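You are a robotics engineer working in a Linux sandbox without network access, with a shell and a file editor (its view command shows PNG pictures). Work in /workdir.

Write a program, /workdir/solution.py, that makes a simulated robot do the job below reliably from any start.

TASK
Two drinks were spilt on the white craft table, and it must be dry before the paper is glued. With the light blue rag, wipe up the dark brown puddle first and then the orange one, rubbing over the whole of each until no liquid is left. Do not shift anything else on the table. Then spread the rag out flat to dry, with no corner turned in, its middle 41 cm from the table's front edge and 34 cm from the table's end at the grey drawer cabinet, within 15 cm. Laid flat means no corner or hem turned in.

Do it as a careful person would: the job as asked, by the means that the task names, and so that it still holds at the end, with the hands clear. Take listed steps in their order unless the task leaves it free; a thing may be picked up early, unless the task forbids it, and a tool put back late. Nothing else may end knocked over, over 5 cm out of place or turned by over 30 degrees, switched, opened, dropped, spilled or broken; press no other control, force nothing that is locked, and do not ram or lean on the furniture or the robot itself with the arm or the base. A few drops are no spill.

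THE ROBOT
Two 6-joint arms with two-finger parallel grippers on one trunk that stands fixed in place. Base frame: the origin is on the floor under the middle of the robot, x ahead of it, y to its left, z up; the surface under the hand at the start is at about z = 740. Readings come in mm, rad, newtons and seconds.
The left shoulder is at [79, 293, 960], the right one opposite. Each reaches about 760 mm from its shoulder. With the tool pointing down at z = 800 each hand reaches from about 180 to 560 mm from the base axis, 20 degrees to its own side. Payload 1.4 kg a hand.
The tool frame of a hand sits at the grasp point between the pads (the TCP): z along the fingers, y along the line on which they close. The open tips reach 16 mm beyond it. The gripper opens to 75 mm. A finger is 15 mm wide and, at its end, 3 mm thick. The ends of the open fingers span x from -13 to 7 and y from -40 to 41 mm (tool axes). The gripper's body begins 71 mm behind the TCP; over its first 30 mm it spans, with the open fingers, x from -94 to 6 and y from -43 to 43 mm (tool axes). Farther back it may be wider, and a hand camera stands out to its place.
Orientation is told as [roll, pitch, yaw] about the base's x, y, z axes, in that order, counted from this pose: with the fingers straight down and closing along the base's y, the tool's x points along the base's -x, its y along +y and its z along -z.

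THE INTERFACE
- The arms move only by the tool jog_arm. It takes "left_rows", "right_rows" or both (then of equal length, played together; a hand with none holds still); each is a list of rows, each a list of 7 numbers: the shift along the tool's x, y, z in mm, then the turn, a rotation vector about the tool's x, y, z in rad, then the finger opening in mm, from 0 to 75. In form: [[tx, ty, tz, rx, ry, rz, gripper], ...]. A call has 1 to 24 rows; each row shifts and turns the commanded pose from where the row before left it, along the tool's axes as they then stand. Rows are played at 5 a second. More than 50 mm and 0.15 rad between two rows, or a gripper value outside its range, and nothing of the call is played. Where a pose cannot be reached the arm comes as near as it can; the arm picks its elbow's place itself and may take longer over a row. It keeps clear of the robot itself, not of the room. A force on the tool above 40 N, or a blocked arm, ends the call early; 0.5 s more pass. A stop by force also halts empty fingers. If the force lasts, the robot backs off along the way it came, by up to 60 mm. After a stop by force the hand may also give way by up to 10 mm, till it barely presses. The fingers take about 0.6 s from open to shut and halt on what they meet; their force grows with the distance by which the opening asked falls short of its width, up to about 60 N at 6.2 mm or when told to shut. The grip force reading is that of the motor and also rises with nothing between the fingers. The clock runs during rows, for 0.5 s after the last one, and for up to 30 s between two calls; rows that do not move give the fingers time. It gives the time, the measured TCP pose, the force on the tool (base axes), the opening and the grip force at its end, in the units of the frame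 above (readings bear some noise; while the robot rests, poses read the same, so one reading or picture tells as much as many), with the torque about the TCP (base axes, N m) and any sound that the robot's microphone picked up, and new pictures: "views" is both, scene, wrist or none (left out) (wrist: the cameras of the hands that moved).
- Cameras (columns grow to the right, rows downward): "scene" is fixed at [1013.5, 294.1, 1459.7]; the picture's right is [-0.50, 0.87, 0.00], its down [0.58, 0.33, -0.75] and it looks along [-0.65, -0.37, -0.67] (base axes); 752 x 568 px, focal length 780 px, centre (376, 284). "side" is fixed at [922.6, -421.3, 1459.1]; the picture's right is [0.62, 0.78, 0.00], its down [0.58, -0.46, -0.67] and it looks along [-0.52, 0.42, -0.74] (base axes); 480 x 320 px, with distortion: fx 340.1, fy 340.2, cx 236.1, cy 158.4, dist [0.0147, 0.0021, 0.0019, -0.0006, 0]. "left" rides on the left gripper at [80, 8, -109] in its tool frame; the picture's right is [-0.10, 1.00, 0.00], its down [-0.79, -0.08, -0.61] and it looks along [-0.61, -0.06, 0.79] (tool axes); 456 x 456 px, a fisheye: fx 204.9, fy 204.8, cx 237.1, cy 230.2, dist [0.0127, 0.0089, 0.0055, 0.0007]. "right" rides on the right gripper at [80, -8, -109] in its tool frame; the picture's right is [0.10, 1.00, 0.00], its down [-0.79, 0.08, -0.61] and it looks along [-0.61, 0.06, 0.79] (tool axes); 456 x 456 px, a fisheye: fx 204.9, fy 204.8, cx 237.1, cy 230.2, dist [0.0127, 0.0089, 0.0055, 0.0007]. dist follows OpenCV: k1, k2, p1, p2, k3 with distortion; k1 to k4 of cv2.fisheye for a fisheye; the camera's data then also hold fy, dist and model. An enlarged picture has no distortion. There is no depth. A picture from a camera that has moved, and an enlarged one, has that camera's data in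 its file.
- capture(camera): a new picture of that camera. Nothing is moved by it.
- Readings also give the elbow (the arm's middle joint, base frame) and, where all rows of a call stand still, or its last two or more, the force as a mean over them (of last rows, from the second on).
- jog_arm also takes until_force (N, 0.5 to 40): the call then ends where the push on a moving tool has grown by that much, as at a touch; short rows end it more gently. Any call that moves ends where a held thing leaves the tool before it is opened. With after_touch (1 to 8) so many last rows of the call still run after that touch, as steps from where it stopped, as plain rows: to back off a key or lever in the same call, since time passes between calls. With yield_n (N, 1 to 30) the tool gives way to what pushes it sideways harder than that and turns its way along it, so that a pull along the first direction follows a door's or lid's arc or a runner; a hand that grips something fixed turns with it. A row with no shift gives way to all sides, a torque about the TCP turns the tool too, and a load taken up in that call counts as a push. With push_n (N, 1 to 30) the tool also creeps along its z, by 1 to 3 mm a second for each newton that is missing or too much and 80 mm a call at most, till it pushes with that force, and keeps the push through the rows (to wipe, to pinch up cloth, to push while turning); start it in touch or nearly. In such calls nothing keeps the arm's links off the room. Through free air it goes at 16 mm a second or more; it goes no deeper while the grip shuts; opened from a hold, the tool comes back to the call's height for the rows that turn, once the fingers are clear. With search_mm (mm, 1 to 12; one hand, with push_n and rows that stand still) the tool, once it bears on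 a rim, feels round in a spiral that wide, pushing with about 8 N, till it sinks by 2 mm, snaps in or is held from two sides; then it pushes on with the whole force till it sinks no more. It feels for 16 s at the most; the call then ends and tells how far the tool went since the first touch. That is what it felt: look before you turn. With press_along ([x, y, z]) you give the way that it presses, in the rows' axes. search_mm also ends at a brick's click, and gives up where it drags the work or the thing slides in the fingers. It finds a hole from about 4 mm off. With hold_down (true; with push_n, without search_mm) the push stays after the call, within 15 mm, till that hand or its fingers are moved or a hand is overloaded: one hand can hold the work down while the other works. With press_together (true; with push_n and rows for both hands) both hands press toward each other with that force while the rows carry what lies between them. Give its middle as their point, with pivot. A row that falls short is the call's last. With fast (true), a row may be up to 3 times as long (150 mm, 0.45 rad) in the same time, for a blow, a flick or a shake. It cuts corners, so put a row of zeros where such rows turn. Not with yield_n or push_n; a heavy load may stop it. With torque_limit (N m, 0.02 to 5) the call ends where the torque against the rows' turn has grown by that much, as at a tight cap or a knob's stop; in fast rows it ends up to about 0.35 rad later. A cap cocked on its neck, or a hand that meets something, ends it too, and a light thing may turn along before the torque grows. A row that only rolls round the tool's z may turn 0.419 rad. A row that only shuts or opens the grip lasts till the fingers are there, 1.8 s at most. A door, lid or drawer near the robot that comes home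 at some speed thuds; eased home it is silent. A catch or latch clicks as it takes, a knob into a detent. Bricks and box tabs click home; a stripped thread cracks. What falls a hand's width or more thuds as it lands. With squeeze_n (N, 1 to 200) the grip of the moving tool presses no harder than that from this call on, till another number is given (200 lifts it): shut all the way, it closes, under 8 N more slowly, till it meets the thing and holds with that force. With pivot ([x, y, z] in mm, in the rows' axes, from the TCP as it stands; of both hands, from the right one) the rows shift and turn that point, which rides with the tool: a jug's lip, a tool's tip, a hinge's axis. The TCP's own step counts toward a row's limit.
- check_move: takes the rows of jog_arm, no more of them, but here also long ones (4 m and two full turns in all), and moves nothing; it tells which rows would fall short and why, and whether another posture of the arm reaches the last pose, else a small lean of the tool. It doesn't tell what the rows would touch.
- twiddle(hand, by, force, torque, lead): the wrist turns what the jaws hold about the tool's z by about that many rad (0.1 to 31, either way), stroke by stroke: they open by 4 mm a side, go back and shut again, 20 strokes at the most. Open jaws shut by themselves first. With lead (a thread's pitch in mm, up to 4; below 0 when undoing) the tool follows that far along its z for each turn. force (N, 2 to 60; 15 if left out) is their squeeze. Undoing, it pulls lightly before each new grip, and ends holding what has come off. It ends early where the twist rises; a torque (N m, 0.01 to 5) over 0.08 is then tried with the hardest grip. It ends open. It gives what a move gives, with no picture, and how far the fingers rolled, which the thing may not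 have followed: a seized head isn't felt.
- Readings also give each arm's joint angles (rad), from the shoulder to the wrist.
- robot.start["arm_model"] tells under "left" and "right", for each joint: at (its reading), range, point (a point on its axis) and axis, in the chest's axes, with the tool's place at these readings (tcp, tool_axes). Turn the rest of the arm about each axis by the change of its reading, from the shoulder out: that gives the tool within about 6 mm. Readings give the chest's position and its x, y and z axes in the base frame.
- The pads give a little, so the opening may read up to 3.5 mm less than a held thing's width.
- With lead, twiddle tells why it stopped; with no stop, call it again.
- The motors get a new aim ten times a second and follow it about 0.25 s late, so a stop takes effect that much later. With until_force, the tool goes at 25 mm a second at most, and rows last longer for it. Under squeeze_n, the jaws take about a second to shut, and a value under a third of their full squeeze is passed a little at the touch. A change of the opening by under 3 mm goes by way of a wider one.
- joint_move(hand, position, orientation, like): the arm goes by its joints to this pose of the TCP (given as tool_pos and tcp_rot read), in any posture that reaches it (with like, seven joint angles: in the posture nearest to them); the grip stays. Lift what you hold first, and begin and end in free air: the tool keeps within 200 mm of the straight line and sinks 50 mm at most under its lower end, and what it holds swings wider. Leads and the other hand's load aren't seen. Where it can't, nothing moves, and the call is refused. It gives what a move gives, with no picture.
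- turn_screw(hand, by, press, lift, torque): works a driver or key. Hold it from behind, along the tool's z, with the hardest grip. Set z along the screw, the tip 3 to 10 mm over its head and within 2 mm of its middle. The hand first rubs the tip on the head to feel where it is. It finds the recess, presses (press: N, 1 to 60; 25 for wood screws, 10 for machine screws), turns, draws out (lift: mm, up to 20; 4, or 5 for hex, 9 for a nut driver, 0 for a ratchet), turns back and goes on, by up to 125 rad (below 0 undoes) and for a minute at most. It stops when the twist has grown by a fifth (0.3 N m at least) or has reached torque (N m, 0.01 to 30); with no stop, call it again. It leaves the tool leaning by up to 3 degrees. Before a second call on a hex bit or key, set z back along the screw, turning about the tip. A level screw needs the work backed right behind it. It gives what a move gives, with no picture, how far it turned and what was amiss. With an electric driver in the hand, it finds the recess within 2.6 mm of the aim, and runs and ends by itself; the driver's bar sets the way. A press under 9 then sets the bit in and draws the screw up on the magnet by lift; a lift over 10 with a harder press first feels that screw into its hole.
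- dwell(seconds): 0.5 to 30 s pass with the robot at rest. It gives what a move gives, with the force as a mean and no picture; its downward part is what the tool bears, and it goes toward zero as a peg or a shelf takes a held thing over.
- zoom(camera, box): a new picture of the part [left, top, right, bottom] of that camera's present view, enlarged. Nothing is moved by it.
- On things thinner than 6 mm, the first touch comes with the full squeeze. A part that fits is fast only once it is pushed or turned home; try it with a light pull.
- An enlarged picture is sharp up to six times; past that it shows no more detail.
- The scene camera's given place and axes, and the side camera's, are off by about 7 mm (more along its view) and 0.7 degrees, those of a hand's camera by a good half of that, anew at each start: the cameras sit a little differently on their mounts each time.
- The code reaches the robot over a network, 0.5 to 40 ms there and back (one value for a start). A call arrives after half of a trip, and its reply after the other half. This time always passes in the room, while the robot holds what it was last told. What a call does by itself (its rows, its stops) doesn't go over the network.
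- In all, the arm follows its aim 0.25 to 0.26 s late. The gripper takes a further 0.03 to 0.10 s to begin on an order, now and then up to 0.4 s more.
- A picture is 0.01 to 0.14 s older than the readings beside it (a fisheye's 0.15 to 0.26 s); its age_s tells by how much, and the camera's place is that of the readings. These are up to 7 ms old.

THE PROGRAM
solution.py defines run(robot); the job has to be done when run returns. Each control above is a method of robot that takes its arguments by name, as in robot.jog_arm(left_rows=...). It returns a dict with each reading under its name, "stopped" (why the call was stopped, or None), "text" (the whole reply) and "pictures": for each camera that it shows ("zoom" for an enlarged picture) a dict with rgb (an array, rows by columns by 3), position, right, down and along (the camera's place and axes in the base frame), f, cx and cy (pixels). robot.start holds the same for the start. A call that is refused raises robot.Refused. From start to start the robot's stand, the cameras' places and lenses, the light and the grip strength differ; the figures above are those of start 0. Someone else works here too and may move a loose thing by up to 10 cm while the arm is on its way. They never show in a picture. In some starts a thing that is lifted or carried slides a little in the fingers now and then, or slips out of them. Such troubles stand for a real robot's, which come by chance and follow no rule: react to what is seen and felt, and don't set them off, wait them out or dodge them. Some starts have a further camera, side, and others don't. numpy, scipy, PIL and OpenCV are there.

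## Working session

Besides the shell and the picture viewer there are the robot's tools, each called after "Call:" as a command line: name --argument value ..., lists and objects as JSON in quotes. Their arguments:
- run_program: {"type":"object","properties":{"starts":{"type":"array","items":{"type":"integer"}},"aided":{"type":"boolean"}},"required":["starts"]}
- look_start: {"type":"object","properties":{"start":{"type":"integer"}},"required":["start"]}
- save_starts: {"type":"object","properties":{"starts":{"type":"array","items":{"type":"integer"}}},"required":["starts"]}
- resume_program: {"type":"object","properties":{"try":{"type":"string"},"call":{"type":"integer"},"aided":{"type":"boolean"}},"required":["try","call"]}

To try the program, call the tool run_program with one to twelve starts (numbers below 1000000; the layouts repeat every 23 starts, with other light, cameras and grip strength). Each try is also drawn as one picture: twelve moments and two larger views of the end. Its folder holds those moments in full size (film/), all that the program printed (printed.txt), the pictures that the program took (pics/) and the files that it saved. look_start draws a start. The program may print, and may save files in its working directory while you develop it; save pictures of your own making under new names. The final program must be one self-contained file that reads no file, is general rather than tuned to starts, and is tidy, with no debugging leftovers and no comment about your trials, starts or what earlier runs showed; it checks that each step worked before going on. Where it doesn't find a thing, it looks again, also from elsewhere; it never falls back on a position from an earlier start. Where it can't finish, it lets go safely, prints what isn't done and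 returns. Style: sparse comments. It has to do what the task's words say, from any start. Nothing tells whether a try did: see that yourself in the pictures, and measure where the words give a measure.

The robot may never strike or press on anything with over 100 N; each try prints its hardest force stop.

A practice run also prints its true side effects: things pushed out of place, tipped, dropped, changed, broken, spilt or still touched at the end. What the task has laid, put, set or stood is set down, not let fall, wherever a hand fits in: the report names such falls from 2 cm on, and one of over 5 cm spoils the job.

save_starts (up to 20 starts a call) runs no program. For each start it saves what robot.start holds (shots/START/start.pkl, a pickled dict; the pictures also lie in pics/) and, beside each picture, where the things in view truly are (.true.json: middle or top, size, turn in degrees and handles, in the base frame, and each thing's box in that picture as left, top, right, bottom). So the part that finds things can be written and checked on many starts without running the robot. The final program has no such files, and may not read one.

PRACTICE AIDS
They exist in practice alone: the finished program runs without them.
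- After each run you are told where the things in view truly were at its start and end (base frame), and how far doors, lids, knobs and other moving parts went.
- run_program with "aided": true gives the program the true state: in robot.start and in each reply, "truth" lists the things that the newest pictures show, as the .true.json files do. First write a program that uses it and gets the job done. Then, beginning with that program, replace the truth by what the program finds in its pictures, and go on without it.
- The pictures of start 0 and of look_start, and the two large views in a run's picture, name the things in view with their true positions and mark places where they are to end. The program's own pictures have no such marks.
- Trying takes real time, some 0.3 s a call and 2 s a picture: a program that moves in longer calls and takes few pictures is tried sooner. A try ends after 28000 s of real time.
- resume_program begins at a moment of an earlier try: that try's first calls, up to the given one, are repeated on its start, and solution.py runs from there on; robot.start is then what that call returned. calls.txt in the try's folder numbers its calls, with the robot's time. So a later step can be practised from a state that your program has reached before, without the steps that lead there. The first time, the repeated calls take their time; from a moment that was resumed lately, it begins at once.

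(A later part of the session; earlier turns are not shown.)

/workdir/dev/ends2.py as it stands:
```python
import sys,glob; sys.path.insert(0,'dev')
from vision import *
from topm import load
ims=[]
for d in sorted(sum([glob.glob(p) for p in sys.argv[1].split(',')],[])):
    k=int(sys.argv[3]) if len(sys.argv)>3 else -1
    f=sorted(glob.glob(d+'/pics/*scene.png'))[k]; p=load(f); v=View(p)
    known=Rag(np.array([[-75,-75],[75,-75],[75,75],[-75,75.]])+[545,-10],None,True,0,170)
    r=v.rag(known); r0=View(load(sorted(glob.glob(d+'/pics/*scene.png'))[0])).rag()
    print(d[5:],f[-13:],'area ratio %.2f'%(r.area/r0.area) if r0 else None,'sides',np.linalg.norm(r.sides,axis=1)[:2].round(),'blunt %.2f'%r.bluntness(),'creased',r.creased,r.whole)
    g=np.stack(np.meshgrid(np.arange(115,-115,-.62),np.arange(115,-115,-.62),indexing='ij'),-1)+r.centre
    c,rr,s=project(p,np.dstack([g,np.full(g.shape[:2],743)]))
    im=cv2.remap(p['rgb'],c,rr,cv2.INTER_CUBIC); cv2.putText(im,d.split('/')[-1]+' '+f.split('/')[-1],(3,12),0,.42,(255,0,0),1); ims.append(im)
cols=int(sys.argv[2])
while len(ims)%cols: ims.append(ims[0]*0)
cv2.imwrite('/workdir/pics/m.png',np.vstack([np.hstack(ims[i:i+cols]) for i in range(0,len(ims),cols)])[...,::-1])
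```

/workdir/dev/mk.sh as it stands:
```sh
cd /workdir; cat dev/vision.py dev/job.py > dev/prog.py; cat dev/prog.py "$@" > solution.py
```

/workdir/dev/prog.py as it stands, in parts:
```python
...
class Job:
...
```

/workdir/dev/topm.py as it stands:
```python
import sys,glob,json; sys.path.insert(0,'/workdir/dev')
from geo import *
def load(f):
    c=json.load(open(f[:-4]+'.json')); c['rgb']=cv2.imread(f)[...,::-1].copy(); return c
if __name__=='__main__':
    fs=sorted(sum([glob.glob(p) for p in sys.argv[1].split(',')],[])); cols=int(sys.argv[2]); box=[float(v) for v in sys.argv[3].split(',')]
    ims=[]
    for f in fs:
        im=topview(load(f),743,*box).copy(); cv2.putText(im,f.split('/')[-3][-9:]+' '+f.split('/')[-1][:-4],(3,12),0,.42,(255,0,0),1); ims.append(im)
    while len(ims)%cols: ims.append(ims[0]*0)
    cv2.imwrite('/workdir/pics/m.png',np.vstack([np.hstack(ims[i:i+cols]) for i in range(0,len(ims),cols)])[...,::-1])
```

Call:
run_program --starts '[42002,42004,42012,42009,42003,31003]' --aided true

```text
start 42002: the program ran to its end; ended at 184 s after 143 calls; force stops 0; side effects: none; picture: runs/025_start42002/film.png
truly, at the start (base frame, mm): blue rag middle [489.0, 266.0, 743.0]; left of the table top [535.0, 20.0, 740.0], turned -90.0 degrees; pine shelf block middle [662.0, 275.0, 749.0], turned -94.0 degrees
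truly, at the end (base frame, mm): blue rag middle [533.0, 58.0, 743.0]; left of the table top [535.0, 20.0, 740.0], turned -90.0 degrees; decoupage glue lid middle [483.0, -502.0, 832.0], turned -110.0 degrees; decoupage glue jar middle [483.0, -502.0, 788.0], turned -110.0 degrees; long gingham paper middle [639.0, -382.0, 745.0]; house-shaped wooden box middle [542.0, -589.0, 758.0], turned -130.0 degrees; red house plaque middle [539.0, -593.0, 749.0], turned -130.0 degrees; pine shelf block middle [662.0, 275.0, 749.0], turned -94.0 degrees
truly, parts that move: brayer roller turns from 0 (shut) to 360 (open) degrees: -0.3 at the start, -0.3 to -0.3 on the way, -0.3 at the end
Both puddles are wiped up and the rag lies flat at its place.

start 42004: the program ran to its end; ended at 186 s after 141 calls; force stops 0; side effects: none; picture: runs/025_start42004/film.png
truly, at the start (base frame, mm): blue rag middle [539.0, 216.0, 743.0]; left of the table top [585.0, -30.0, 740.0], turned -90.0 degrees
truly, at the end (base frame, mm): blue rag middle [568.0, -57.0, 743.0]; left of the table top [585.0, -30.0, 740.0], turned -90.0 degrees; decoupage glue lid middle [533.0, -552.0, 832.0], turned -110.0 degrees; decoupage glue jar middle [533.0, -552.0, 788.0], turned -110.0 degrees
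truly, parts that move: brayer roller turns from 0 (shut) to 360 (open) degrees: -0.3 at the start, -0.3 to -0.3 on the way, -0.3 at the end
Both puddles are wiped up and the rag lies flat at its place.

start 42012: the program ran to its end; ended at 176 s after 141 calls; force stops 0; side effects: none; picture: runs/025_start42012/film.png
truly, at the start (base frame, mm): blue rag middle [489.0, 216.0, 743.0]; left of the table top [535.0, -30.0, 740.0], turned -90.0 degrees; pine shelf block middle [662.0, 225.0, 749.0], turned -94.0 degrees
truly, at the end (base frame, mm): blue rag middle [526.0, -31.0, 743.0]; left of the table top [535.0, -30.0, 740.0], turned -90.0 degrees; decoupage glue lid middle [483.0, -552.0, 832.0], turned -110.0 degrees; decoupage glue jar middle [483.0, -552.0, 788.0], turned -110.0 degrees; long gingham paper middle [639.0, -432.0, 745.0]; pine shelf block middle [662.0, 225.0, 749.0], turned -94.0 degrees
truly, parts that move: brayer roller turns from 0 (shut) to 360 (open) degrees: -0.3 at the start, -0.3 to -0.3 on the way, -0.3 at the end
Both puddles are wiped up and the rag lies flat at its place.

start 42009: the program ran to its end; ended at 163 s after 123 calls; force stops 0; side effects: none; picture: runs/025_start42009/film.png
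truly, at the start (base frame, mm): blue rag middle [489.0, 216.0, 743.0]; left of the table top [535.0, -30.0, 740.0], turned -90.0 degrees; decoupage glue lid middle [483.0, -552.0, 832.0], turned -110.0 degrees; decoupage glue jar middle [483.0, -552.0, 788.0], turned -110.0 degrees; long gingham paper middle [639.0, -432.0, 745.0]
truly, at the end (base frame, mm): blue rag middle [537.0, -50.0, 743.0]; left of the table top [535.0, -30.0, 740.0], turned -90.0 degrees; decoupage glue lid middle [483.0, -552.0, 832.0], turned -110.0 degrees; decoupage glue jar middle [483.0, -552.0, 788.0], turned -110.0 degrees; long gingham paper middle [639.0, -432.0, 745.0]; pine shelf block middle [662.0, 225.0, 749.0], turned -94.0 degrees
truly, parts that move: brayer roller turns from 0 (shut) to 360 (open) degrees: -0.3 at the start, -0.3 to -0.3 on the way, -0.3 at the end
Both puddles are wiped up and the rag lies flat at its place.

start 42003: the program ran to its end; ended at 194 s after 144 calls; force stops 0; side effects: none; picture: runs/025_start42003/film.png
truly, at the start (base frame, mm): blue rag middle [489.0, 216.0, 743.0]; left of the table top [535.0, -30.0, 740.0], turned -90.0 degrees; pine shelf block middle [662.0, 225.0, 749.0], turned -94.0 degrees
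truly, at the end (base frame, mm): blue rag middle [536.0, 7.0, 743.0]; left of the table top [535.0, -30.0, 740.0], turned -90.0 degrees; decoupage glue lid middle [483.0, -552.0, 832.0], turned -110.0 degrees; decoupage glue jar middle [483.0, -552.0, 788.0], turned -110.0 degrees; long gingham paper middle [639.0, -432.0, 745.0]; pine shelf block middle [662.0, 225.0, 749.0], turned -94.0 degrees
truly, parts that move: brayer roller turns from 0 (shut) to 360 (open) degrees: -0.3 at the start, -0.3 to -0.3 on the way, -0.3 at the end
Both puddles are wiped up and the rag lies flat at its place.

start 31003: the program ran to its end; ended at 165 s after 127 calls; force stops 0; side effects: none; picture: runs/025_start31003/film.png
truly, at the start (base frame, mm): blue rag middle [489.0, 216.0, 743.0]; left of the table top [535.0, -30.0, 740.0], turned -90.0 degrees; pine shelf block middle [662.0, 225.0, 749.0], turned -94.0 degrees; decoupage glue lid middle [483.0, -552.0, 832.0], turned -110.0 degrees; long gingham paper middle [639.0, -432.0, 745.0]; decoupage glue jar middle [483.0, -552.0, 788.0], turned -110.0 degrees
truly, at the end (base frame, mm): blue rag middle [531.0, -41.0, 743.0]; left of the table top [535.0, -30.0, 740.0], turned -90.0 degrees; decoupage glue lid middle [483.0, -552.0, 832.0], turned -110.0 degrees; decoupage glue jar middle [483.0, -552.0, 788.0], turned -110.0 degrees; long gingham paper middle [639.0, -432.0, 745.0]; pine shelf block middle [662.0, 225.0, 749.0], turned -94.0 degrees
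truly, parts that move: brayer roller turns from 0 (shut) to 360 (open) degrees: -0.3 at the start, -0.3 to -0.3 on the way, -0.3 at the end
Both puddles are wiped up and the rag lies flat at its place.
```

```bash
cd /workdir && for d in runs/025*; do echo $d; grep -v '   true' $d/log.txt | tail -3 | cut -c1-170; grep '   true' $d/log.txt | tail -1; done; sh dev/mk.sh; cp solution.py dev/clean_026.py; md5sum solution.py; python3 -m pyflakes solution.py 2>&1 | head; awk 'length>120' solution.py | wc -l
```

```text
runs/025_start31003
 159.8 level([1, 1],0.0645) -> None lean=[-0.004 -0.019]
 159.8 draw([523, -39]) -> True Rag c=[536. -10.] s=[175. 173.] a=-14 A=314 b=2.01 cr=1412 
 164.5 is_flat() -> True Rag c=[530. -34.] s=[149. 146.] a=-14 A=223 b=1.76 cr=0 W
          true [531.0, -41.0, 743.0] top 749.0 sides [145. 145. 146. 144.] z [743. 743. 743. 745.]
runs/025_start42002
 179.5 level([1, 1],0.191) -> None lean=[-0.008 -0.03 ]
 179.5 draw([547, 56]) -> True Rag c=[555.  37.] s=[169. 168.] a=-2 A=293 b=1.85 cr=1916 
 184.1 is_flat() -> True Rag c=[536.  56.] s=[152. 142.] a=-2 A=215 b=2.03 cr=0 W
          true [533.0, 58.0, 743.0] top 749.0 sides [139. 140. 147. 145.] z [743. 743. 743. 745.]
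runs/025_start42003
 189.4 level([1, 0],-0.165) -> None lean=[0.013 0.049]
 189.4 draw([528, 1]) -> True Rag c=[539.  16.] s=[162. 166.] a=17 A=271 b=1.69 cr=1560 
 194.1 is_flat() -> True Rag c=[519.  17.] s=[152. 151.] a=17 A=223 b=1.87 cr=0 W
          true [536.0, 7.0, 743.0] top 748.0 sides [140. 143. 146. 147.] z [745. 743. 743. 743.]
runs/025_start42004
 181.7 level([1, 0],-0.0786) -> None lean=[0.009 0.042]
 181.7 draw([557, -66]) -> True Rag c=[565. -53.] s=[158. 150.] a=18 A=235 b=2.01 cr=1956 
 186.4 is_flat() -> True Rag c=[567. -67.] s=[149. 149.] a=20 A=227 b=1.72 cr=0 W
          true [568.0, -57.0, 743.0] top 745.0 sides [146. 146. 146. 143.] z [745. 744. 743. 743.]
runs/025_start42009
 157.9 level([1, 1],-0.00877) -> None lean=[-0.002 -0.017]
 157.9 draw([531, -50]) -> True Rag c=[550. -20.] s=[166. 165.] a=-29 A=309 b=1.74 cr=1572 
 162.6 is_flat() -> True Rag c=[561. -32.] s=[146. 147.] a=-33 A=217 b=1.76 cr=0 W
          true [537.0, -50.0, 743.0] top 747.0 sides [146. 146. 147. 145.] z [743. 743. 743. 745.]
runs/025_start42012
 171.4 level([1, 1],0.0269) -> None lean=[-0.004 -0.024]
 171.4 draw([530, -35]) -> True Rag c=[541. -12.] s=[163. 162.] a=-20 A=282 b=2.10 cr=2100 
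 176.1 is_flat() -> True Rag c=[542. -28.] s=[154. 150.] a=-20 A=236 b=1.99 cr=0 W
          true [526.0, -31.0, 743.0] top 749.0 sides [142. 146. 147. 145.] z [744. 743. 743. 745.]
ebe11b8e222fe05f8d200474c00fa117  solution.py
python3.13: No module named pyflakes
0
```

```bash
cd /workdir && cat > dev/var4.py <<'EOF'

_flat=Job.is_flat
def _fl(s):
    keep,s.fixed_cameras=s.fixed_cameras,[]
    r=_flat(s); s.fixed_cameras=keep; return r
Job.is_flat=_fl
EOF
sh dev/mk.sh dev/dbg.py dev/var4.py
```

```text
(no output)
```

Call:
run_program --starts '[42001,42005,42006,42007,42008,42010,42011,31001]' --aided true

```text
start 42001: the program ran to its end; ended at 217 s after 173 calls; force stops 0; side effects: none; picture: runs/026_start42001/film.png
truly, at the start (base frame, mm): blue rag middle [539.0, 216.0, 743.0]; left of the table top [585.0, -30.0, 740.0], turned -90.0 degrees
truly, at the end (base frame, mm): blue rag middle [552.0, -49.0, 743.0]; left of the table top [585.0, -30.0, 740.0], turned -90.0 degrees; decoupage glue lid middle [533.0, -552.0, 832.0], turned -110.0 degrees; decoupage glue jar middle [533.0, -552.0, 788.0], turned -110.0 degrees
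truly, parts that move: brayer roller turns from 0 (shut) to 360 (open) degrees: -0.3 at the start, -0.3 to -0.3 on the way, -0.3 at the end
Both puddles are wiped up and the rag lies flat at its place.

start 42005: the program ran to its end; ended at 190 s after 146 calls; force stops 0; side effects: none; picture: runs/026_start42005/film.png
truly, at the start (base frame, mm): blue rag middle [489.0, 266.0, 743.0]; left of the table top [535.0, 20.0, 740.0], turned -90.0 degrees
truly, at the end (base frame, mm): blue rag middle [544.0, 51.0, 743.0]; left of the table top [535.0, 20.0, 740.0], turned -90.0 degrees; decoupage glue lid middle [483.0, -502.0, 832.0], turned -110.0 degrees; decoupage glue jar middle [483.0, -502.0, 788.0], turned -110.0 degrees; long gingham paper middle [639.0, -382.0, 745.0]; house-shaped wooden box middle [542.0, -589.0, 758.0], turned -130.0 degrees; pine shelf block middle [662.0, 275.0, 749.0], turned -94.0 degrees; red house plaque middle [539.0, -593.0, 749.0], turned -130.0 degrees
truly, parts that move: brayer roller turns from 0 (shut) to 360 (open) degrees: -0.3 at the start, -0.3 to -0.3 on the way, -0.3 at the end
Both puddles are wiped up and the rag lies flat at its place.

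start 42006: the program ran to its end; ended at 191 s after 146 calls; force stops 0; side effects: none; picture: runs/026_start42006/film.png
truly, at the start (base frame, mm): blue rag middle [489.0, 216.0, 743.0]; left of the table top [535.0, -30.0, 740.0], turned -90.0 degrees; pine shelf block middle [662.0, 225.0, 749.0], turned -94.0 degrees; decoupage glue lid middle [483.0, -552.0, 832.0], turned -110.0 degrees; long gingham paper middle [639.0, -432.0, 745.0]; decoupage glue jar middle [483.0, -552.0, 788.0], turned -110.0 degrees
truly, at the end (base frame, mm): blue rag middle [548.0, -36.0, 743.0]; left of the table top [535.0, -30.0, 740.0], turned -90.0 degrees; decoupage glue lid middle [483.0, -552.0, 832.0], turned -110.0 degrees; decoupage glue jar middle [483.0, -552.0, 788.0], turned -110.0 degrees; long gingham paper middle [639.0, -432.0, 745.0]; pine shelf block middle [662.0, 225.0, 749.0], turned -94.0 degrees
truly, parts that move: brayer roller turns from 0 (shut) to 360 (open) degrees: -0.3 at the start, -0.3 to -0.3 on the way, -0.3 at the end
Both puddles are wiped up and the rag lies flat at its place.

start 42007: the program ran to its end; ended at 194 s after 154 calls; force stops 0; side effects: none; picture: runs/026_start42007/film.png
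truly, at the start (base frame, mm): blue rag middle [539.0, 216.0, 743.0]; left of the table top [585.0, -30.0, 740.0], turned -90.0 degrees
truly, at the end (base frame, mm): blue rag middle [537.0, -19.0, 743.0]; left of the table top [585.0, -30.0, 740.0], turned -90.0 degrees; decoupage glue lid middle [533.0, -552.0, 832.0], turned -110.0 degrees; decoupage glue jar middle [533.0, -552.0, 788.0], turned -110.0 degrees
truly, parts that move: brayer roller turns from 0 (shut) to 360 (open) degrees: -0.3 at the start, -0.3 to -0.3 on the way, -0.3 at the end
Both puddles are wiped up and the rag lies flat at its place.

start 42008: the program ran to its end; ended at 193 s after 151 calls; force stops 0; side effects: none; picture: runs/026_start42008/film.png
truly, at the start (base frame, mm): blue rag middle [489.0, 266.0, 743.0]; left of the table top [535.0, 20.0, 740.0], turned -90.0 degrees; pine shelf block middle [662.0, 275.0, 749.0], turned -94.0 degrees
truly, at the end (base frame, mm): blue rag middle [542.0, 36.0, 743.0]; left of the table top [535.0, 20.0, 740.0], turned -90.0 degrees; decoupage glue lid middle [483.0, -502.0, 832.0], turned -110.0 degrees; decoupage glue jar middle [483.0, -502.0, 788.0], turned -110.0 degrees; long gingham paper middle [639.0, -382.0, 745.0]; house-shaped wooden box middle [542.0, -589.0, 758.0], turned -130.0 degrees; pine shelf block middle [662.0, 275.0, 749.0], turned -94.0 degrees; red house plaque middle [539.0, -593.0, 749.0], turned -130.0 degrees
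truly, parts that move: brayer roller turns from 0 (shut) to 360 (open) degrees: -0.3 at the start, -0.3 to -0.3 on the way, -0.3 at the end
Both puddles are wiped up and the rag lies flat at its place.

start 42010: the program ran to its end; ended at 182 s after 135 calls; force stops 0; side effects: none; picture: runs/026_start42010/film.png
truly, at the start (base frame, mm): blue rag middle [489.0, 216.0, 743.0]; left of the table top [535.0, -30.0, 740.0], turned -90.0 degrees; pine shelf block middle [662.0, 225.0, 749.0], turned -94.0 degrees
truly, at the end (base frame, mm): blue rag middle [573.0, -81.0, 743.0]; left of the table top [535.0, -30.0, 740.0], turned -90.0 degrees; decoupage glue lid middle [483.0, -552.0, 832.0], turned -110.0 degrees; decoupage glue jar middle [483.0, -552.0, 788.0], turned -110.0 degrees; long gingham paper middle [639.0, -432.0, 745.0]; pine shelf block middle [662.0, 225.0, 749.0], turned -94.0 degrees
truly, parts that move: brayer roller turns from 0 (shut) to 360 (open) degrees: -0.3 at the start, -0.3 to -0.3 on the way, -0.3 at the end
Both puddles are wiped up and the rag lies flat at its place.

start 42011: the program ran to its end; ended at 183 s after 143 calls; force stops 0; side effects: none; picture: runs/026_start42011/film.png
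truly, at the start (base frame, mm): blue rag middle [489.0, 216.0, 743.0]; left of the table top [535.0, -30.0, 740.0], turned -90.0 degrees; pine shelf block middle [662.0, 225.0, 749.0], turned -94.0 degrees
truly, at the end (base frame, mm): blue rag middle [550.0, -53.0, 743.0]; left of the table top [535.0, -30.0, 740.0], turned -90.0 degrees; decoupage glue lid middle [483.0, -552.0, 832.0], turned -110.0 degrees; decoupage glue jar middle [483.0, -552.0, 788.0], turned -110.0 degrees; long gingham paper middle [639.0, -432.0, 745.0]; pine shelf block middle [662.0, 225.0, 749.0], turned -94.0 degrees
truly, parts that move: brayer roller turns from 0 (shut) to 360 (open) degrees: -0.3 at the start, -0.3 to -0.3 on the way, -0.3 at the end
Both puddles are wiped up and the rag lies flat at its place.

start 31001: the program ran to its end; ended at 175 s after 137 calls; force stops 0; side effects: none; picture: runs/026_start31001/film.png
truly, at the start (base frame, mm): blue rag middle [489.0, 216.0, 743.0]; left of the table top [535.0, -30.0, 740.0], turned -90.0 degrees; decoupage glue lid middle [483.0, -552.0, 832.0], turned -110.0 degrees; pine shelf block middle [662.0, 225.0, 749.0], turned -94.0 degrees; decoupage glue jar middle [483.0, -552.0, 788.0], turned -110.0 degrees; long gingham paper middle [639.0, -432.0, 745.0]
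truly, at the end (base frame, mm): blue rag middle [558.0, -48.0, 743.0]; left of the table top [535.0, -30.0, 740.0], turned -90.0 degrees; decoupage glue lid middle [483.0, -552.0, 832.0], turned -110.0 degrees; decoupage glue jar middle [483.0, -552.0, 788.0], turned -110.0 degrees; long gingham paper middle [639.0, -432.0, 745.0]; pine shelf block middle [662.0, 225.0, 749.0], turned -94.0 degrees
truly, parts that move: brayer roller turns from 0 (shut) to 360 (open) degrees: -0.3 at the start, -0.3 to -0.3 on the way, -0.3 at the end
Both puddles are wiped up and the rag lies flat at its place.
```

```bash
cd /workdir && for d in runs/026*; do echo $d; grep 'is_flat' $d/log.txt | cut -c1-170; grep '   true' $d/log.txt | tail -1; done; sh dev/mk.sh; md5sum solution.py dev/clean_026.py; tail -5 solution.py
```

```text
runs/026_start31001
 172.0 is_flat() -> True Rag c=[564. -39.] s=[151. 153.] a=-1 A=228 b=1.60 cr=100 W
          true [558.0, -48.0, 743.0] top 746.0 sides [143. 146. 147. 144.] z [745. 743. 743. 743.]
runs/026_start42001
 213.7 is_flat() -> True Rag c=[553. -38.] s=[152. 149.] a=-11 A=224 b=1.67 cr=4 W
          true [552.0, -49.0, 743.0] top 745.0 sides [147. 146. 148. 141.] z [743. 743. 743. 744.]
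runs/026_start42005
 187.3 is_flat() -> True Rag c=[558.  37.] s=[155. 153.] a=8 A=241 b=1.62 cr=16 W
          true [544.0, 51.0, 743.0] top 748.0 sides [146. 144. 140. 146.] z [745. 743. 743. 743.]
runs/026_start42006
 188.0 is_flat() -> True Rag c=[549. -30.] s=[146. 149.] a=15 A=219 b=1.65 cr=8 W
          true [548.0, -36.0, 743.0] top 745.0 sides [146. 147. 148. 144.] z [745. 743. 743. 743.]
runs/026_start42007
 191.5 is_flat() -> True Rag c=[539. -21.] s=[150. 153.] a=9 A=228 b=1.58 cr=52 W
          true [537.0, -19.0, 743.0] top 744.0 sides [142. 146. 148. 146.] z [744. 744. 743. 743.]
runs/026_start42008
 190.7 is_flat() -> True Rag c=[546.  29.] s=[153. 151.] a=15 A=233 b=1.76 cr=0 W
          true [542.0, 36.0, 743.0] top 753.0 sides [145. 141. 140. 146.] z [745. 743. 743. 743.]
runs/026_start42010
 179.2 is_flat() -> True Rag c=[560. -83.] s=[147. 146.] a=13 A=220 b=1.88 cr=148 W
          true [573.0, -81.0, 743.0] top 745.0 sides [145. 147. 144. 147.] z [745. 743. 743. 743.]
runs/026_start42011
 179.9 is_flat() -> True Rag c=[556. -57.] s=[149. 157.] a=4 A=227 b=1.72 cr=28 W
          true [550.0, -53.0, 743.0] top 746.0 sides [140. 147. 147. 143.] z [745. 743. 743. 743.]
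ebe11b8e222fe05f8d200474c00fa117  solution.py
ebe11b8e222fe05f8d200474c00fa117  dev/clean_026.py
    for arm in job.arms:
        with suppress(robot.Refused):
            arm.park()
        if not arm.parked:
            print(f"Not done: move the {arm.hand} hand out of the way.")
```

Call:
run_program --starts '[53001,53002,53003,53004,53005,53006,53007,53008,53009,53010,53011,53012]'

```text
start 53001: the program ran to its end; ended at 189 s after 143 calls; force stops 0; side effects: none; picture: runs/027_start53001/film.png
truly, at the start (base frame, mm): blue rag middle [539.0, 216.0, 743.0]; left of the table top [585.0, -30.0, 740.0], turned -90.0 degrees
truly, at the end (base frame, mm): blue rag middle [544.0, -42.0, 743.0]; left of the table top [585.0, -30.0, 740.0], turned -90.0 degrees; decoupage glue lid middle [533.0, -552.0, 832.0], turned -110.0 degrees; decoupage glue jar middle [533.0, -552.0, 788.0], turned -110.0 degrees
truly, parts that move: brayer roller turns from 0 (shut) to 360 (open) degrees: -0.3 at the start, -0.3 to -0.3 on the way, -0.3 at the end
Both puddles are wiped up and the rag lies flat at its place.

start 53002: the program ran to its end; ended at 182 s after 138 calls; force stops 0; side effects: none; picture: runs/027_start53002/film.png
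truly, at the start (base frame, mm): blue rag middle [489.0, 266.0, 743.0]; left of the table top [535.0, 20.0, 740.0], turned -90.0 degrees; pine shelf block middle [662.0, 275.0, 749.0], turned -94.0 degrees; decoupage glue lid middle [483.0, -502.0, 832.0], turned -110.0 degrees
truly, at the end (base frame, mm): blue rag middle [535.0, 42.0, 743.0]; left of the table top [535.0, 20.0, 740.0], turned -90.0 degrees; decoupage glue lid middle [483.0, -502.0, 832.0], turned -110.0 degrees; decoupage glue jar middle [483.0, -502.0, 788.0], turned -110.0 degrees; long gingham paper middle [639.0, -382.0, 745.0]; house-shaped wooden box middle [542.0, -589.0, 758.0], turned -130.0 degrees; red house plaque middle [539.0, -593.0, 749.0], turned -130.0 degrees; pine shelf block middle [662.0, 275.0, 749.0], turned -94.0 degrees
truly, parts that move: brayer roller turns from 0 (shut) to 360 (open) degrees: -0.3 at the start, -0.3 to -0.3 on the way, -0.3 at the end
Both puddles are wiped up and the rag lies flat at its place.

start 53003: the program ran to its end; ended at 176 s after 136 calls; force stops 0; side effects: none; picture: runs/027_start53003/film.png
truly, at the start (base frame, mm): blue rag middle [489.0, 216.0, 743.0]; left of the table top [535.0, -30.0, 740.0], turned -90.0 degrees; decoupage glue lid middle [483.0, -552.0, 832.0], turned -110.0 degrees; pine shelf block middle [662.0, 225.0, 749.0], turned -94.0 degrees; decoupage glue jar middle [483.0, -552.0, 788.0], turned -110.0 degrees; long gingham paper middle [639.0, -432.0, 745.0]
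truly, at the end (base frame, mm): blue rag middle [539.0, 4.0, 743.0]; left of the table top [535.0, -30.0, 740.0], turned -90.0 degrees; decoupage glue lid middle [483.0, -552.0, 832.0], turned -110.0 degrees; decoupage glue jar middle [483.0, -552.0, 788.0], turned -110.0 degrees; long gingham paper middle [639.0, -432.0, 745.0]; pine shelf block middle [662.0, 225.0, 749.0], turned -94.0 degrees
truly, parts that move: brayer roller turns from 0 (shut) to 360 (open) degrees: -0.3 at the start, -0.3 to -0.3 on the way, -0.3 at the end
Both puddles are wiped up and the rag lies flat at its place.

start 53004: the program ran to its end; ended at 174 s after 133 calls; force stops 0; side effects: none; picture: runs/027_start53004/film.png
truly, at the start (base frame, mm): blue rag middle [489.0, 216.0, 743.0]; left of the table top [535.0, -30.0, 740.0], turned -90.0 degrees; pine shelf block middle [662.0, 225.0, 749.0], turned -94.0 degrees
truly, at the end (base frame, mm): blue rag middle [558.0, -33.0, 743.0]; left of the table top [535.0, -30.0, 740.0], turned -90.0 degrees; decoupage glue lid middle [483.0, -552.0, 832.0], turned -110.0 degrees; decoupage glue jar middle [483.0, -552.0, 788.0], turned -110.0 degrees; long gingham paper middle [639.0, -432.0, 745.0]; pine shelf block middle [662.0, 225.0, 749.0], turned -94.0 degrees
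truly, parts that move: brayer roller turns from 0 (shut) to 360 (open) degrees: -0.3 at the start, -0.3 to -0.3 on the way, -0.3 at the end
Both puddles are wiped up and the rag lies flat at its place.

start 53005: the program ran to its end; ended at 165 s after 133 calls; force stops 0; side effects: none; picture: runs/027_start53005/film.png
truly, at the start (base frame, mm): blue rag middle [489.0, 216.0, 743.0]; left of the table top [535.0, -30.0, 740.0], turned -90.0 degrees; pine shelf block middle [662.0, 225.0, 749.0], turned -94.0 degrees; decoupage glue lid middle [483.0, -552.0, 832.0], turned -110.0 degrees; long gingham paper middle [639.0, -432.0, 745.0]; decoupage glue jar middle [483.0, -552.0, 788.0], turned -110.0 degrees
truly, at the end (base frame, mm): blue rag middle [540.0, -45.0, 743.0]; left of the table top [535.0, -30.0, 740.0], turned -90.0 degrees; decoupage glue lid middle [483.0, -552.0, 832.0], turned -110.0 degrees; decoupage glue jar middle [483.0, -552.0, 788.0], turned -110.0 degrees; long gingham paper middle [639.0, -432.0, 745.0]; pine shelf block middle [662.0, 225.0, 749.0], turned -94.0 degrees
truly, parts that move: brayer roller turns from 0 (shut) to 360 (open) degrees: -0.3 at the start, -0.3 to -0.3 on the way, -0.3 at the end
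Both puddles are wiped up and the rag lies flat at its place.

start 53006: the program ran to its end; ended at 166 s after 131 calls; force stops 0; side effects: none; picture: runs/027_start53006/film.png
truly, at the start (base frame, mm): blue rag middle [489.0, 216.0, 743.0]; left of the table top [535.0, -30.0, 740.0], turned -90.0 degrees
truly, at the end (base frame, mm): blue rag middle [529.0, -48.0, 743.0]; left of the table top [535.0, -30.0, 740.0], turned -90.0 degrees; decoupage glue lid middle [483.0, -552.0, 832.0], turned -110.0 degrees; decoupage glue jar middle [483.0, -552.0, 788.0], turned -110.0 degrees; long gingham paper middle [639.0, -432.0, 745.0]; pine shelf block middle [662.0, 225.0, 749.0], turned -94.0 degrees
truly, parts that move: brayer roller turns from 0 (shut) to 360 (open) degrees: -0.3 at the start, -0.3 to -0.3 on the way, -0.3 at the end
Both puddles are wiped up and the rag lies flat at its place.

start 53007: the program ran to its end; ended at 164 s after 133 calls; force stops 0; side effects: none; picture: runs/027_start53007/film.png
truly, at the start (base frame, mm): blue rag middle [489.0, 216.0, 743.0]; left of the table top [535.0, -30.0, 740.0], turned -90.0 degrees; decoupage glue lid middle [483.0, -552.0, 832.0], turned -110.0 degrees; decoupage glue jar middle [483.0, -552.0, 788.0], turned -110.0 degrees; long gingham paper middle [639.0, -432.0, 745.0]; pine shelf block middle [662.0, 225.0, 749.0], turned -94.0 degrees
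truly, at the end (base frame, mm): blue rag middle [544.0, -27.0, 743.0]; left of the table top [535.0, -30.0, 740.0], turned -90.0 degrees; decoupage glue lid middle [483.0, -552.0, 832.0], turned -110.0 degrees; decoupage glue jar middle [483.0, -552.0, 788.0], turned -110.0 degrees; long gingham paper middle [639.0, -432.0, 745.0]; pine shelf block middle [662.0, 225.0, 749.0], turned -94.0 degrees
truly, parts that move: brayer roller turns from 0 (shut) to 360 (open) degrees: -0.3 at the start, -0.3 to -0.3 on the way, -0.3 at the end
Both puddles are wiped up and the rag lies flat at its place.

start 53008: the program ran to its end; ended at 169 s after 134 calls; force stops 0; side effects: none; picture: runs/027_start53008/film.png
truly, at the start (base frame, mm): blue rag middle [489.0, 216.0, 743.0]; left of the table top [535.0, -30.0, 740.0], turned -90.0 degrees; pine shelf block middle [662.0, 225.0, 749.0], turned -94.0 degrees; decoupage glue lid middle [483.0, -552.0, 832.0], turned -110.0 degrees; decoupage glue jar middle [483.0, -552.0, 788.0], turned -110.0 degrees; long gingham paper middle [639.0, -432.0, 745.0]
truly, at the end (base frame, mm): blue rag middle [551.0, -38.0, 743.0]; left of the table top [535.0, -30.0, 740.0], turned -90.0 degrees; decoupage glue lid middle [483.0, -552.0, 832.0], turned -110.0 degrees; decoupage glue jar middle [483.0, -552.0, 788.0], turned -110.0 degrees; long gingham paper middle [639.0, -432.0, 745.0]; pine shelf block middle [662.0, 225.0, 749.0], turned -94.0 degrees
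truly, parts that move: brayer roller turns from 0 (shut) to 360 (open) degrees: -0.3 at the start, -0.3 to -0.3 on the way, -0.3 at the end
Both puddles are wiped up and the rag lies flat at its place.

start 53009: the program ran to its end; ended at 174 s after 135 calls; force stops 0; side effects: none; picture: runs/027_start53009/film.png
truly, at the start (base frame, mm): blue rag middle [489.0, 216.0, 743.0]; left of the table top [535.0, -30.0, 740.0], turned -90.0 degrees; pine shelf block middle [662.0, 225.0, 749.0], turned -94.0 degrees
truly, at the end (base frame, mm): blue rag middle [546.0, -29.0, 743.0]; left of the table top [535.0, -30.0, 740.0], turned -90.0 degrees; decoupage glue lid middle [483.0, -552.0, 832.0], turned -110.0 degrees; decoupage glue jar middle [483.0, -552.0, 788.0], turned -110.0 degrees; long gingham paper middle [639.0, -432.0, 745.0]; pine shelf block middle [662.0, 225.0, 749.0], turned -94.0 degrees
truly, parts that move: brayer roller turns from 0 (shut) to 360 (open) degrees: -0.3 at the start, -0.3 to -0.3 on the way, -0.3 at the end
Both puddles are wiped up and the rag lies flat at its place.

start 53010: the program ran to its end; ended at 166 s after 131 calls; force stops 0; side effects: none; picture: runs/027_start53010/film.png
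truly, at the start (base frame, mm): blue rag middle [489.0, 216.0, 743.0]; left of the table top [535.0, -30.0, 740.0], turned -90.0 degrees; pine shelf block middle [662.0, 225.0, 749.0], turned -94.0 degrees
truly, at the end (base frame, mm): blue rag middle [538.0, -55.0, 743.0]; left of the table top [535.0, -30.0, 740.0], turned -90.0 degrees; decoupage glue lid middle [483.0, -552.0, 832.0], turned -110.0 degrees; decoupage glue jar middle [483.0, -552.0, 788.0], turned -110.0 degrees; long gingham paper middle [639.0, -432.0, 745.0]; pine shelf block middle [662.0, 225.0, 749.0], turned -94.0 degrees
truly, parts that move: brayer roller turns from 0 (shut) to 360 (open) degrees: -0.3 at the start, -0.3 to -0.3 on the way, -0.3 at the end
Both puddles are wiped up and the rag lies flat at its place.

start 53011: the program ran to its end; ended at 195 s after 144 calls; force stops 0; side effects: none; picture: runs/027_start53011/film.png
truly, at the start (base frame, mm): blue rag middle [489.0, 216.0, 743.0]; left of the table top [535.0, -30.0, 740.0], turned -90.0 degrees; pine shelf block middle [662.0, 225.0, 749.0], turned -94.0 degrees
truly, at the end (base frame, mm): blue rag middle [549.0, -26.0, 743.0]; left of the table top [535.0, -30.0, 740.0], turned -90.0 degrees; decoupage glue lid middle [483.0, -552.0, 832.0], turned -110.0 degrees; decoupage glue jar middle [483.0, -552.0, 788.0], turned -110.0 degrees; long gingham paper middle [639.0, -431.0, 745.0]; pine shelf block middle [662.0, 225.0, 749.0], turned -94.0 degrees
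truly, parts that move: brayer roller turns from 0 (shut) to 360 (open) degrees: -0.3 at the start, -0.3 to -0.3 on the way, -0.3 at the end
Both puddles are wiped up and the rag lies flat at its place.

start 53012: the program ran to its end; ended at 180 s after 143 calls; force stops 0; side effects: none; picture: runs/027_start53012/film.png
truly, at the start (base frame, mm): blue rag middle [489.0, 216.0, 743.0]; left of the table top [535.0, -30.0, 740.0], turned -90.0 degrees
truly, at the end (base frame, mm): blue rag middle [547.0, -55.0, 743.0]; left of the table top [535.0, -30.0, 740.0], turned -90.0 degrees; decoupage glue lid middle [483.0, -552.0, 832.0], turned -110.0 degrees; decoupage glue jar middle [483.0, -552.0, 788.0], turned -110.0 degrees; long gingham paper middle [639.0, -432.0, 745.0]; pine shelf block middle [662.0, 225.0, 749.0], turned -94.0 degrees
truly, parts that move: brayer roller turns from 0 (shut) to 360 (open) degrees: -0.3 at the start, -0.3 to -0.3 on the way, -0.3 at the end
Both puddles are wiped up and the rag lies flat at its place.
```

```bash
cd /workdir; python3 dev/ends2.py 'runs/027*' 4 && cp pics/m.png pics/rags27.png; python3 dev/ends.py 'runs/027*' 4 && cp pics/m.png pics/tables27.png; cat dev/ends.py
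```

```text
027_start53001 167_scene.png area ratio 0.96 sides [152. 152.] blunt 2.04 creased 0.0 True
027_start53002 162_scene.png area ratio 1.02 sides [153. 145.] blunt 1.69 creased 0.0 True
027_start53003 160_scene.png area ratio 0.93 sides [145. 150.] blunt 1.87 creased 0.0 True
027_start53004 157_scene.png area ratio 1.03 sides [147. 152.] blunt 1.64 creased 0.0 True
027_start53005 155_scene.png area ratio 0.97 sides [148. 153.] blunt 1.64 creased 0.0 True
027_start53006 155_scene.png area ratio 0.98 sides [148. 146.] blunt 1.78 creased 0.0 True
027_start53007 156_scene.png area ratio 0.96 sides [148. 153.] blunt 1.67 creased 0.0 True
027_start53008 157_scene.png area ratio 0.99 sides [153. 153.] blunt 1.71 creased 0.0 True
027_start53009 159_scene.png area ratio 0.94 sides [148. 153.] blunt 1.72 creased 0.0 True
027_start53010 155_scene.png area ratio 0.96 sides [147. 142.] blunt 1.83 creased 0.0 True
027_start53011 169_scene.png area ratio 0.96 sides [147. 150.] blunt 1.65 creased 0.0 True
027_start53012 167_scene.png area ratio 1.07 sides [147. 151.] blunt 1.87 creased 0.0 True
import sys,glob; sys.path.insert(0,'dev')
from vision import *
from topm import load
# top views of last scene (or side) picture in each run
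ims=[]
for d in sorted(sum([glob.glob(p) for p in sys.argv[1].split(',')],[])):
    cam=sys.argv[3] if len(sys.argv)>3 else 'scene'
    f=sorted(glob.glob(d+f'/pics/*{cam}.png'))[-1]; p=load(f)
    g=np.stack(np.meshgrid(np.arange(700,230,-1.15),np.arange(200,-230,-1.15),indexing='ij'),-1)
    c,r,s=project(p,np.dstack([g,np.full(g.shape[:2],743)]))
    im=cv2.remap(p['rgb'],c,r,cv2.INTER_CUBIC); cv2.putText(im,d.split('/')[-1]+' '+f.split('/')[-1],(3,12),0,.42,(255,0,0),1); ims.append(im)
cols=int(sys.argv[2])
while len(ims)%cols: ims.append(ims[0]*0)
cv2.imwrite('/workdir/pics/m.png',np.vstack([np.hstack(ims[i:i+cols]) for i in range(0,len(ims),cols)])[...,::-1])
```

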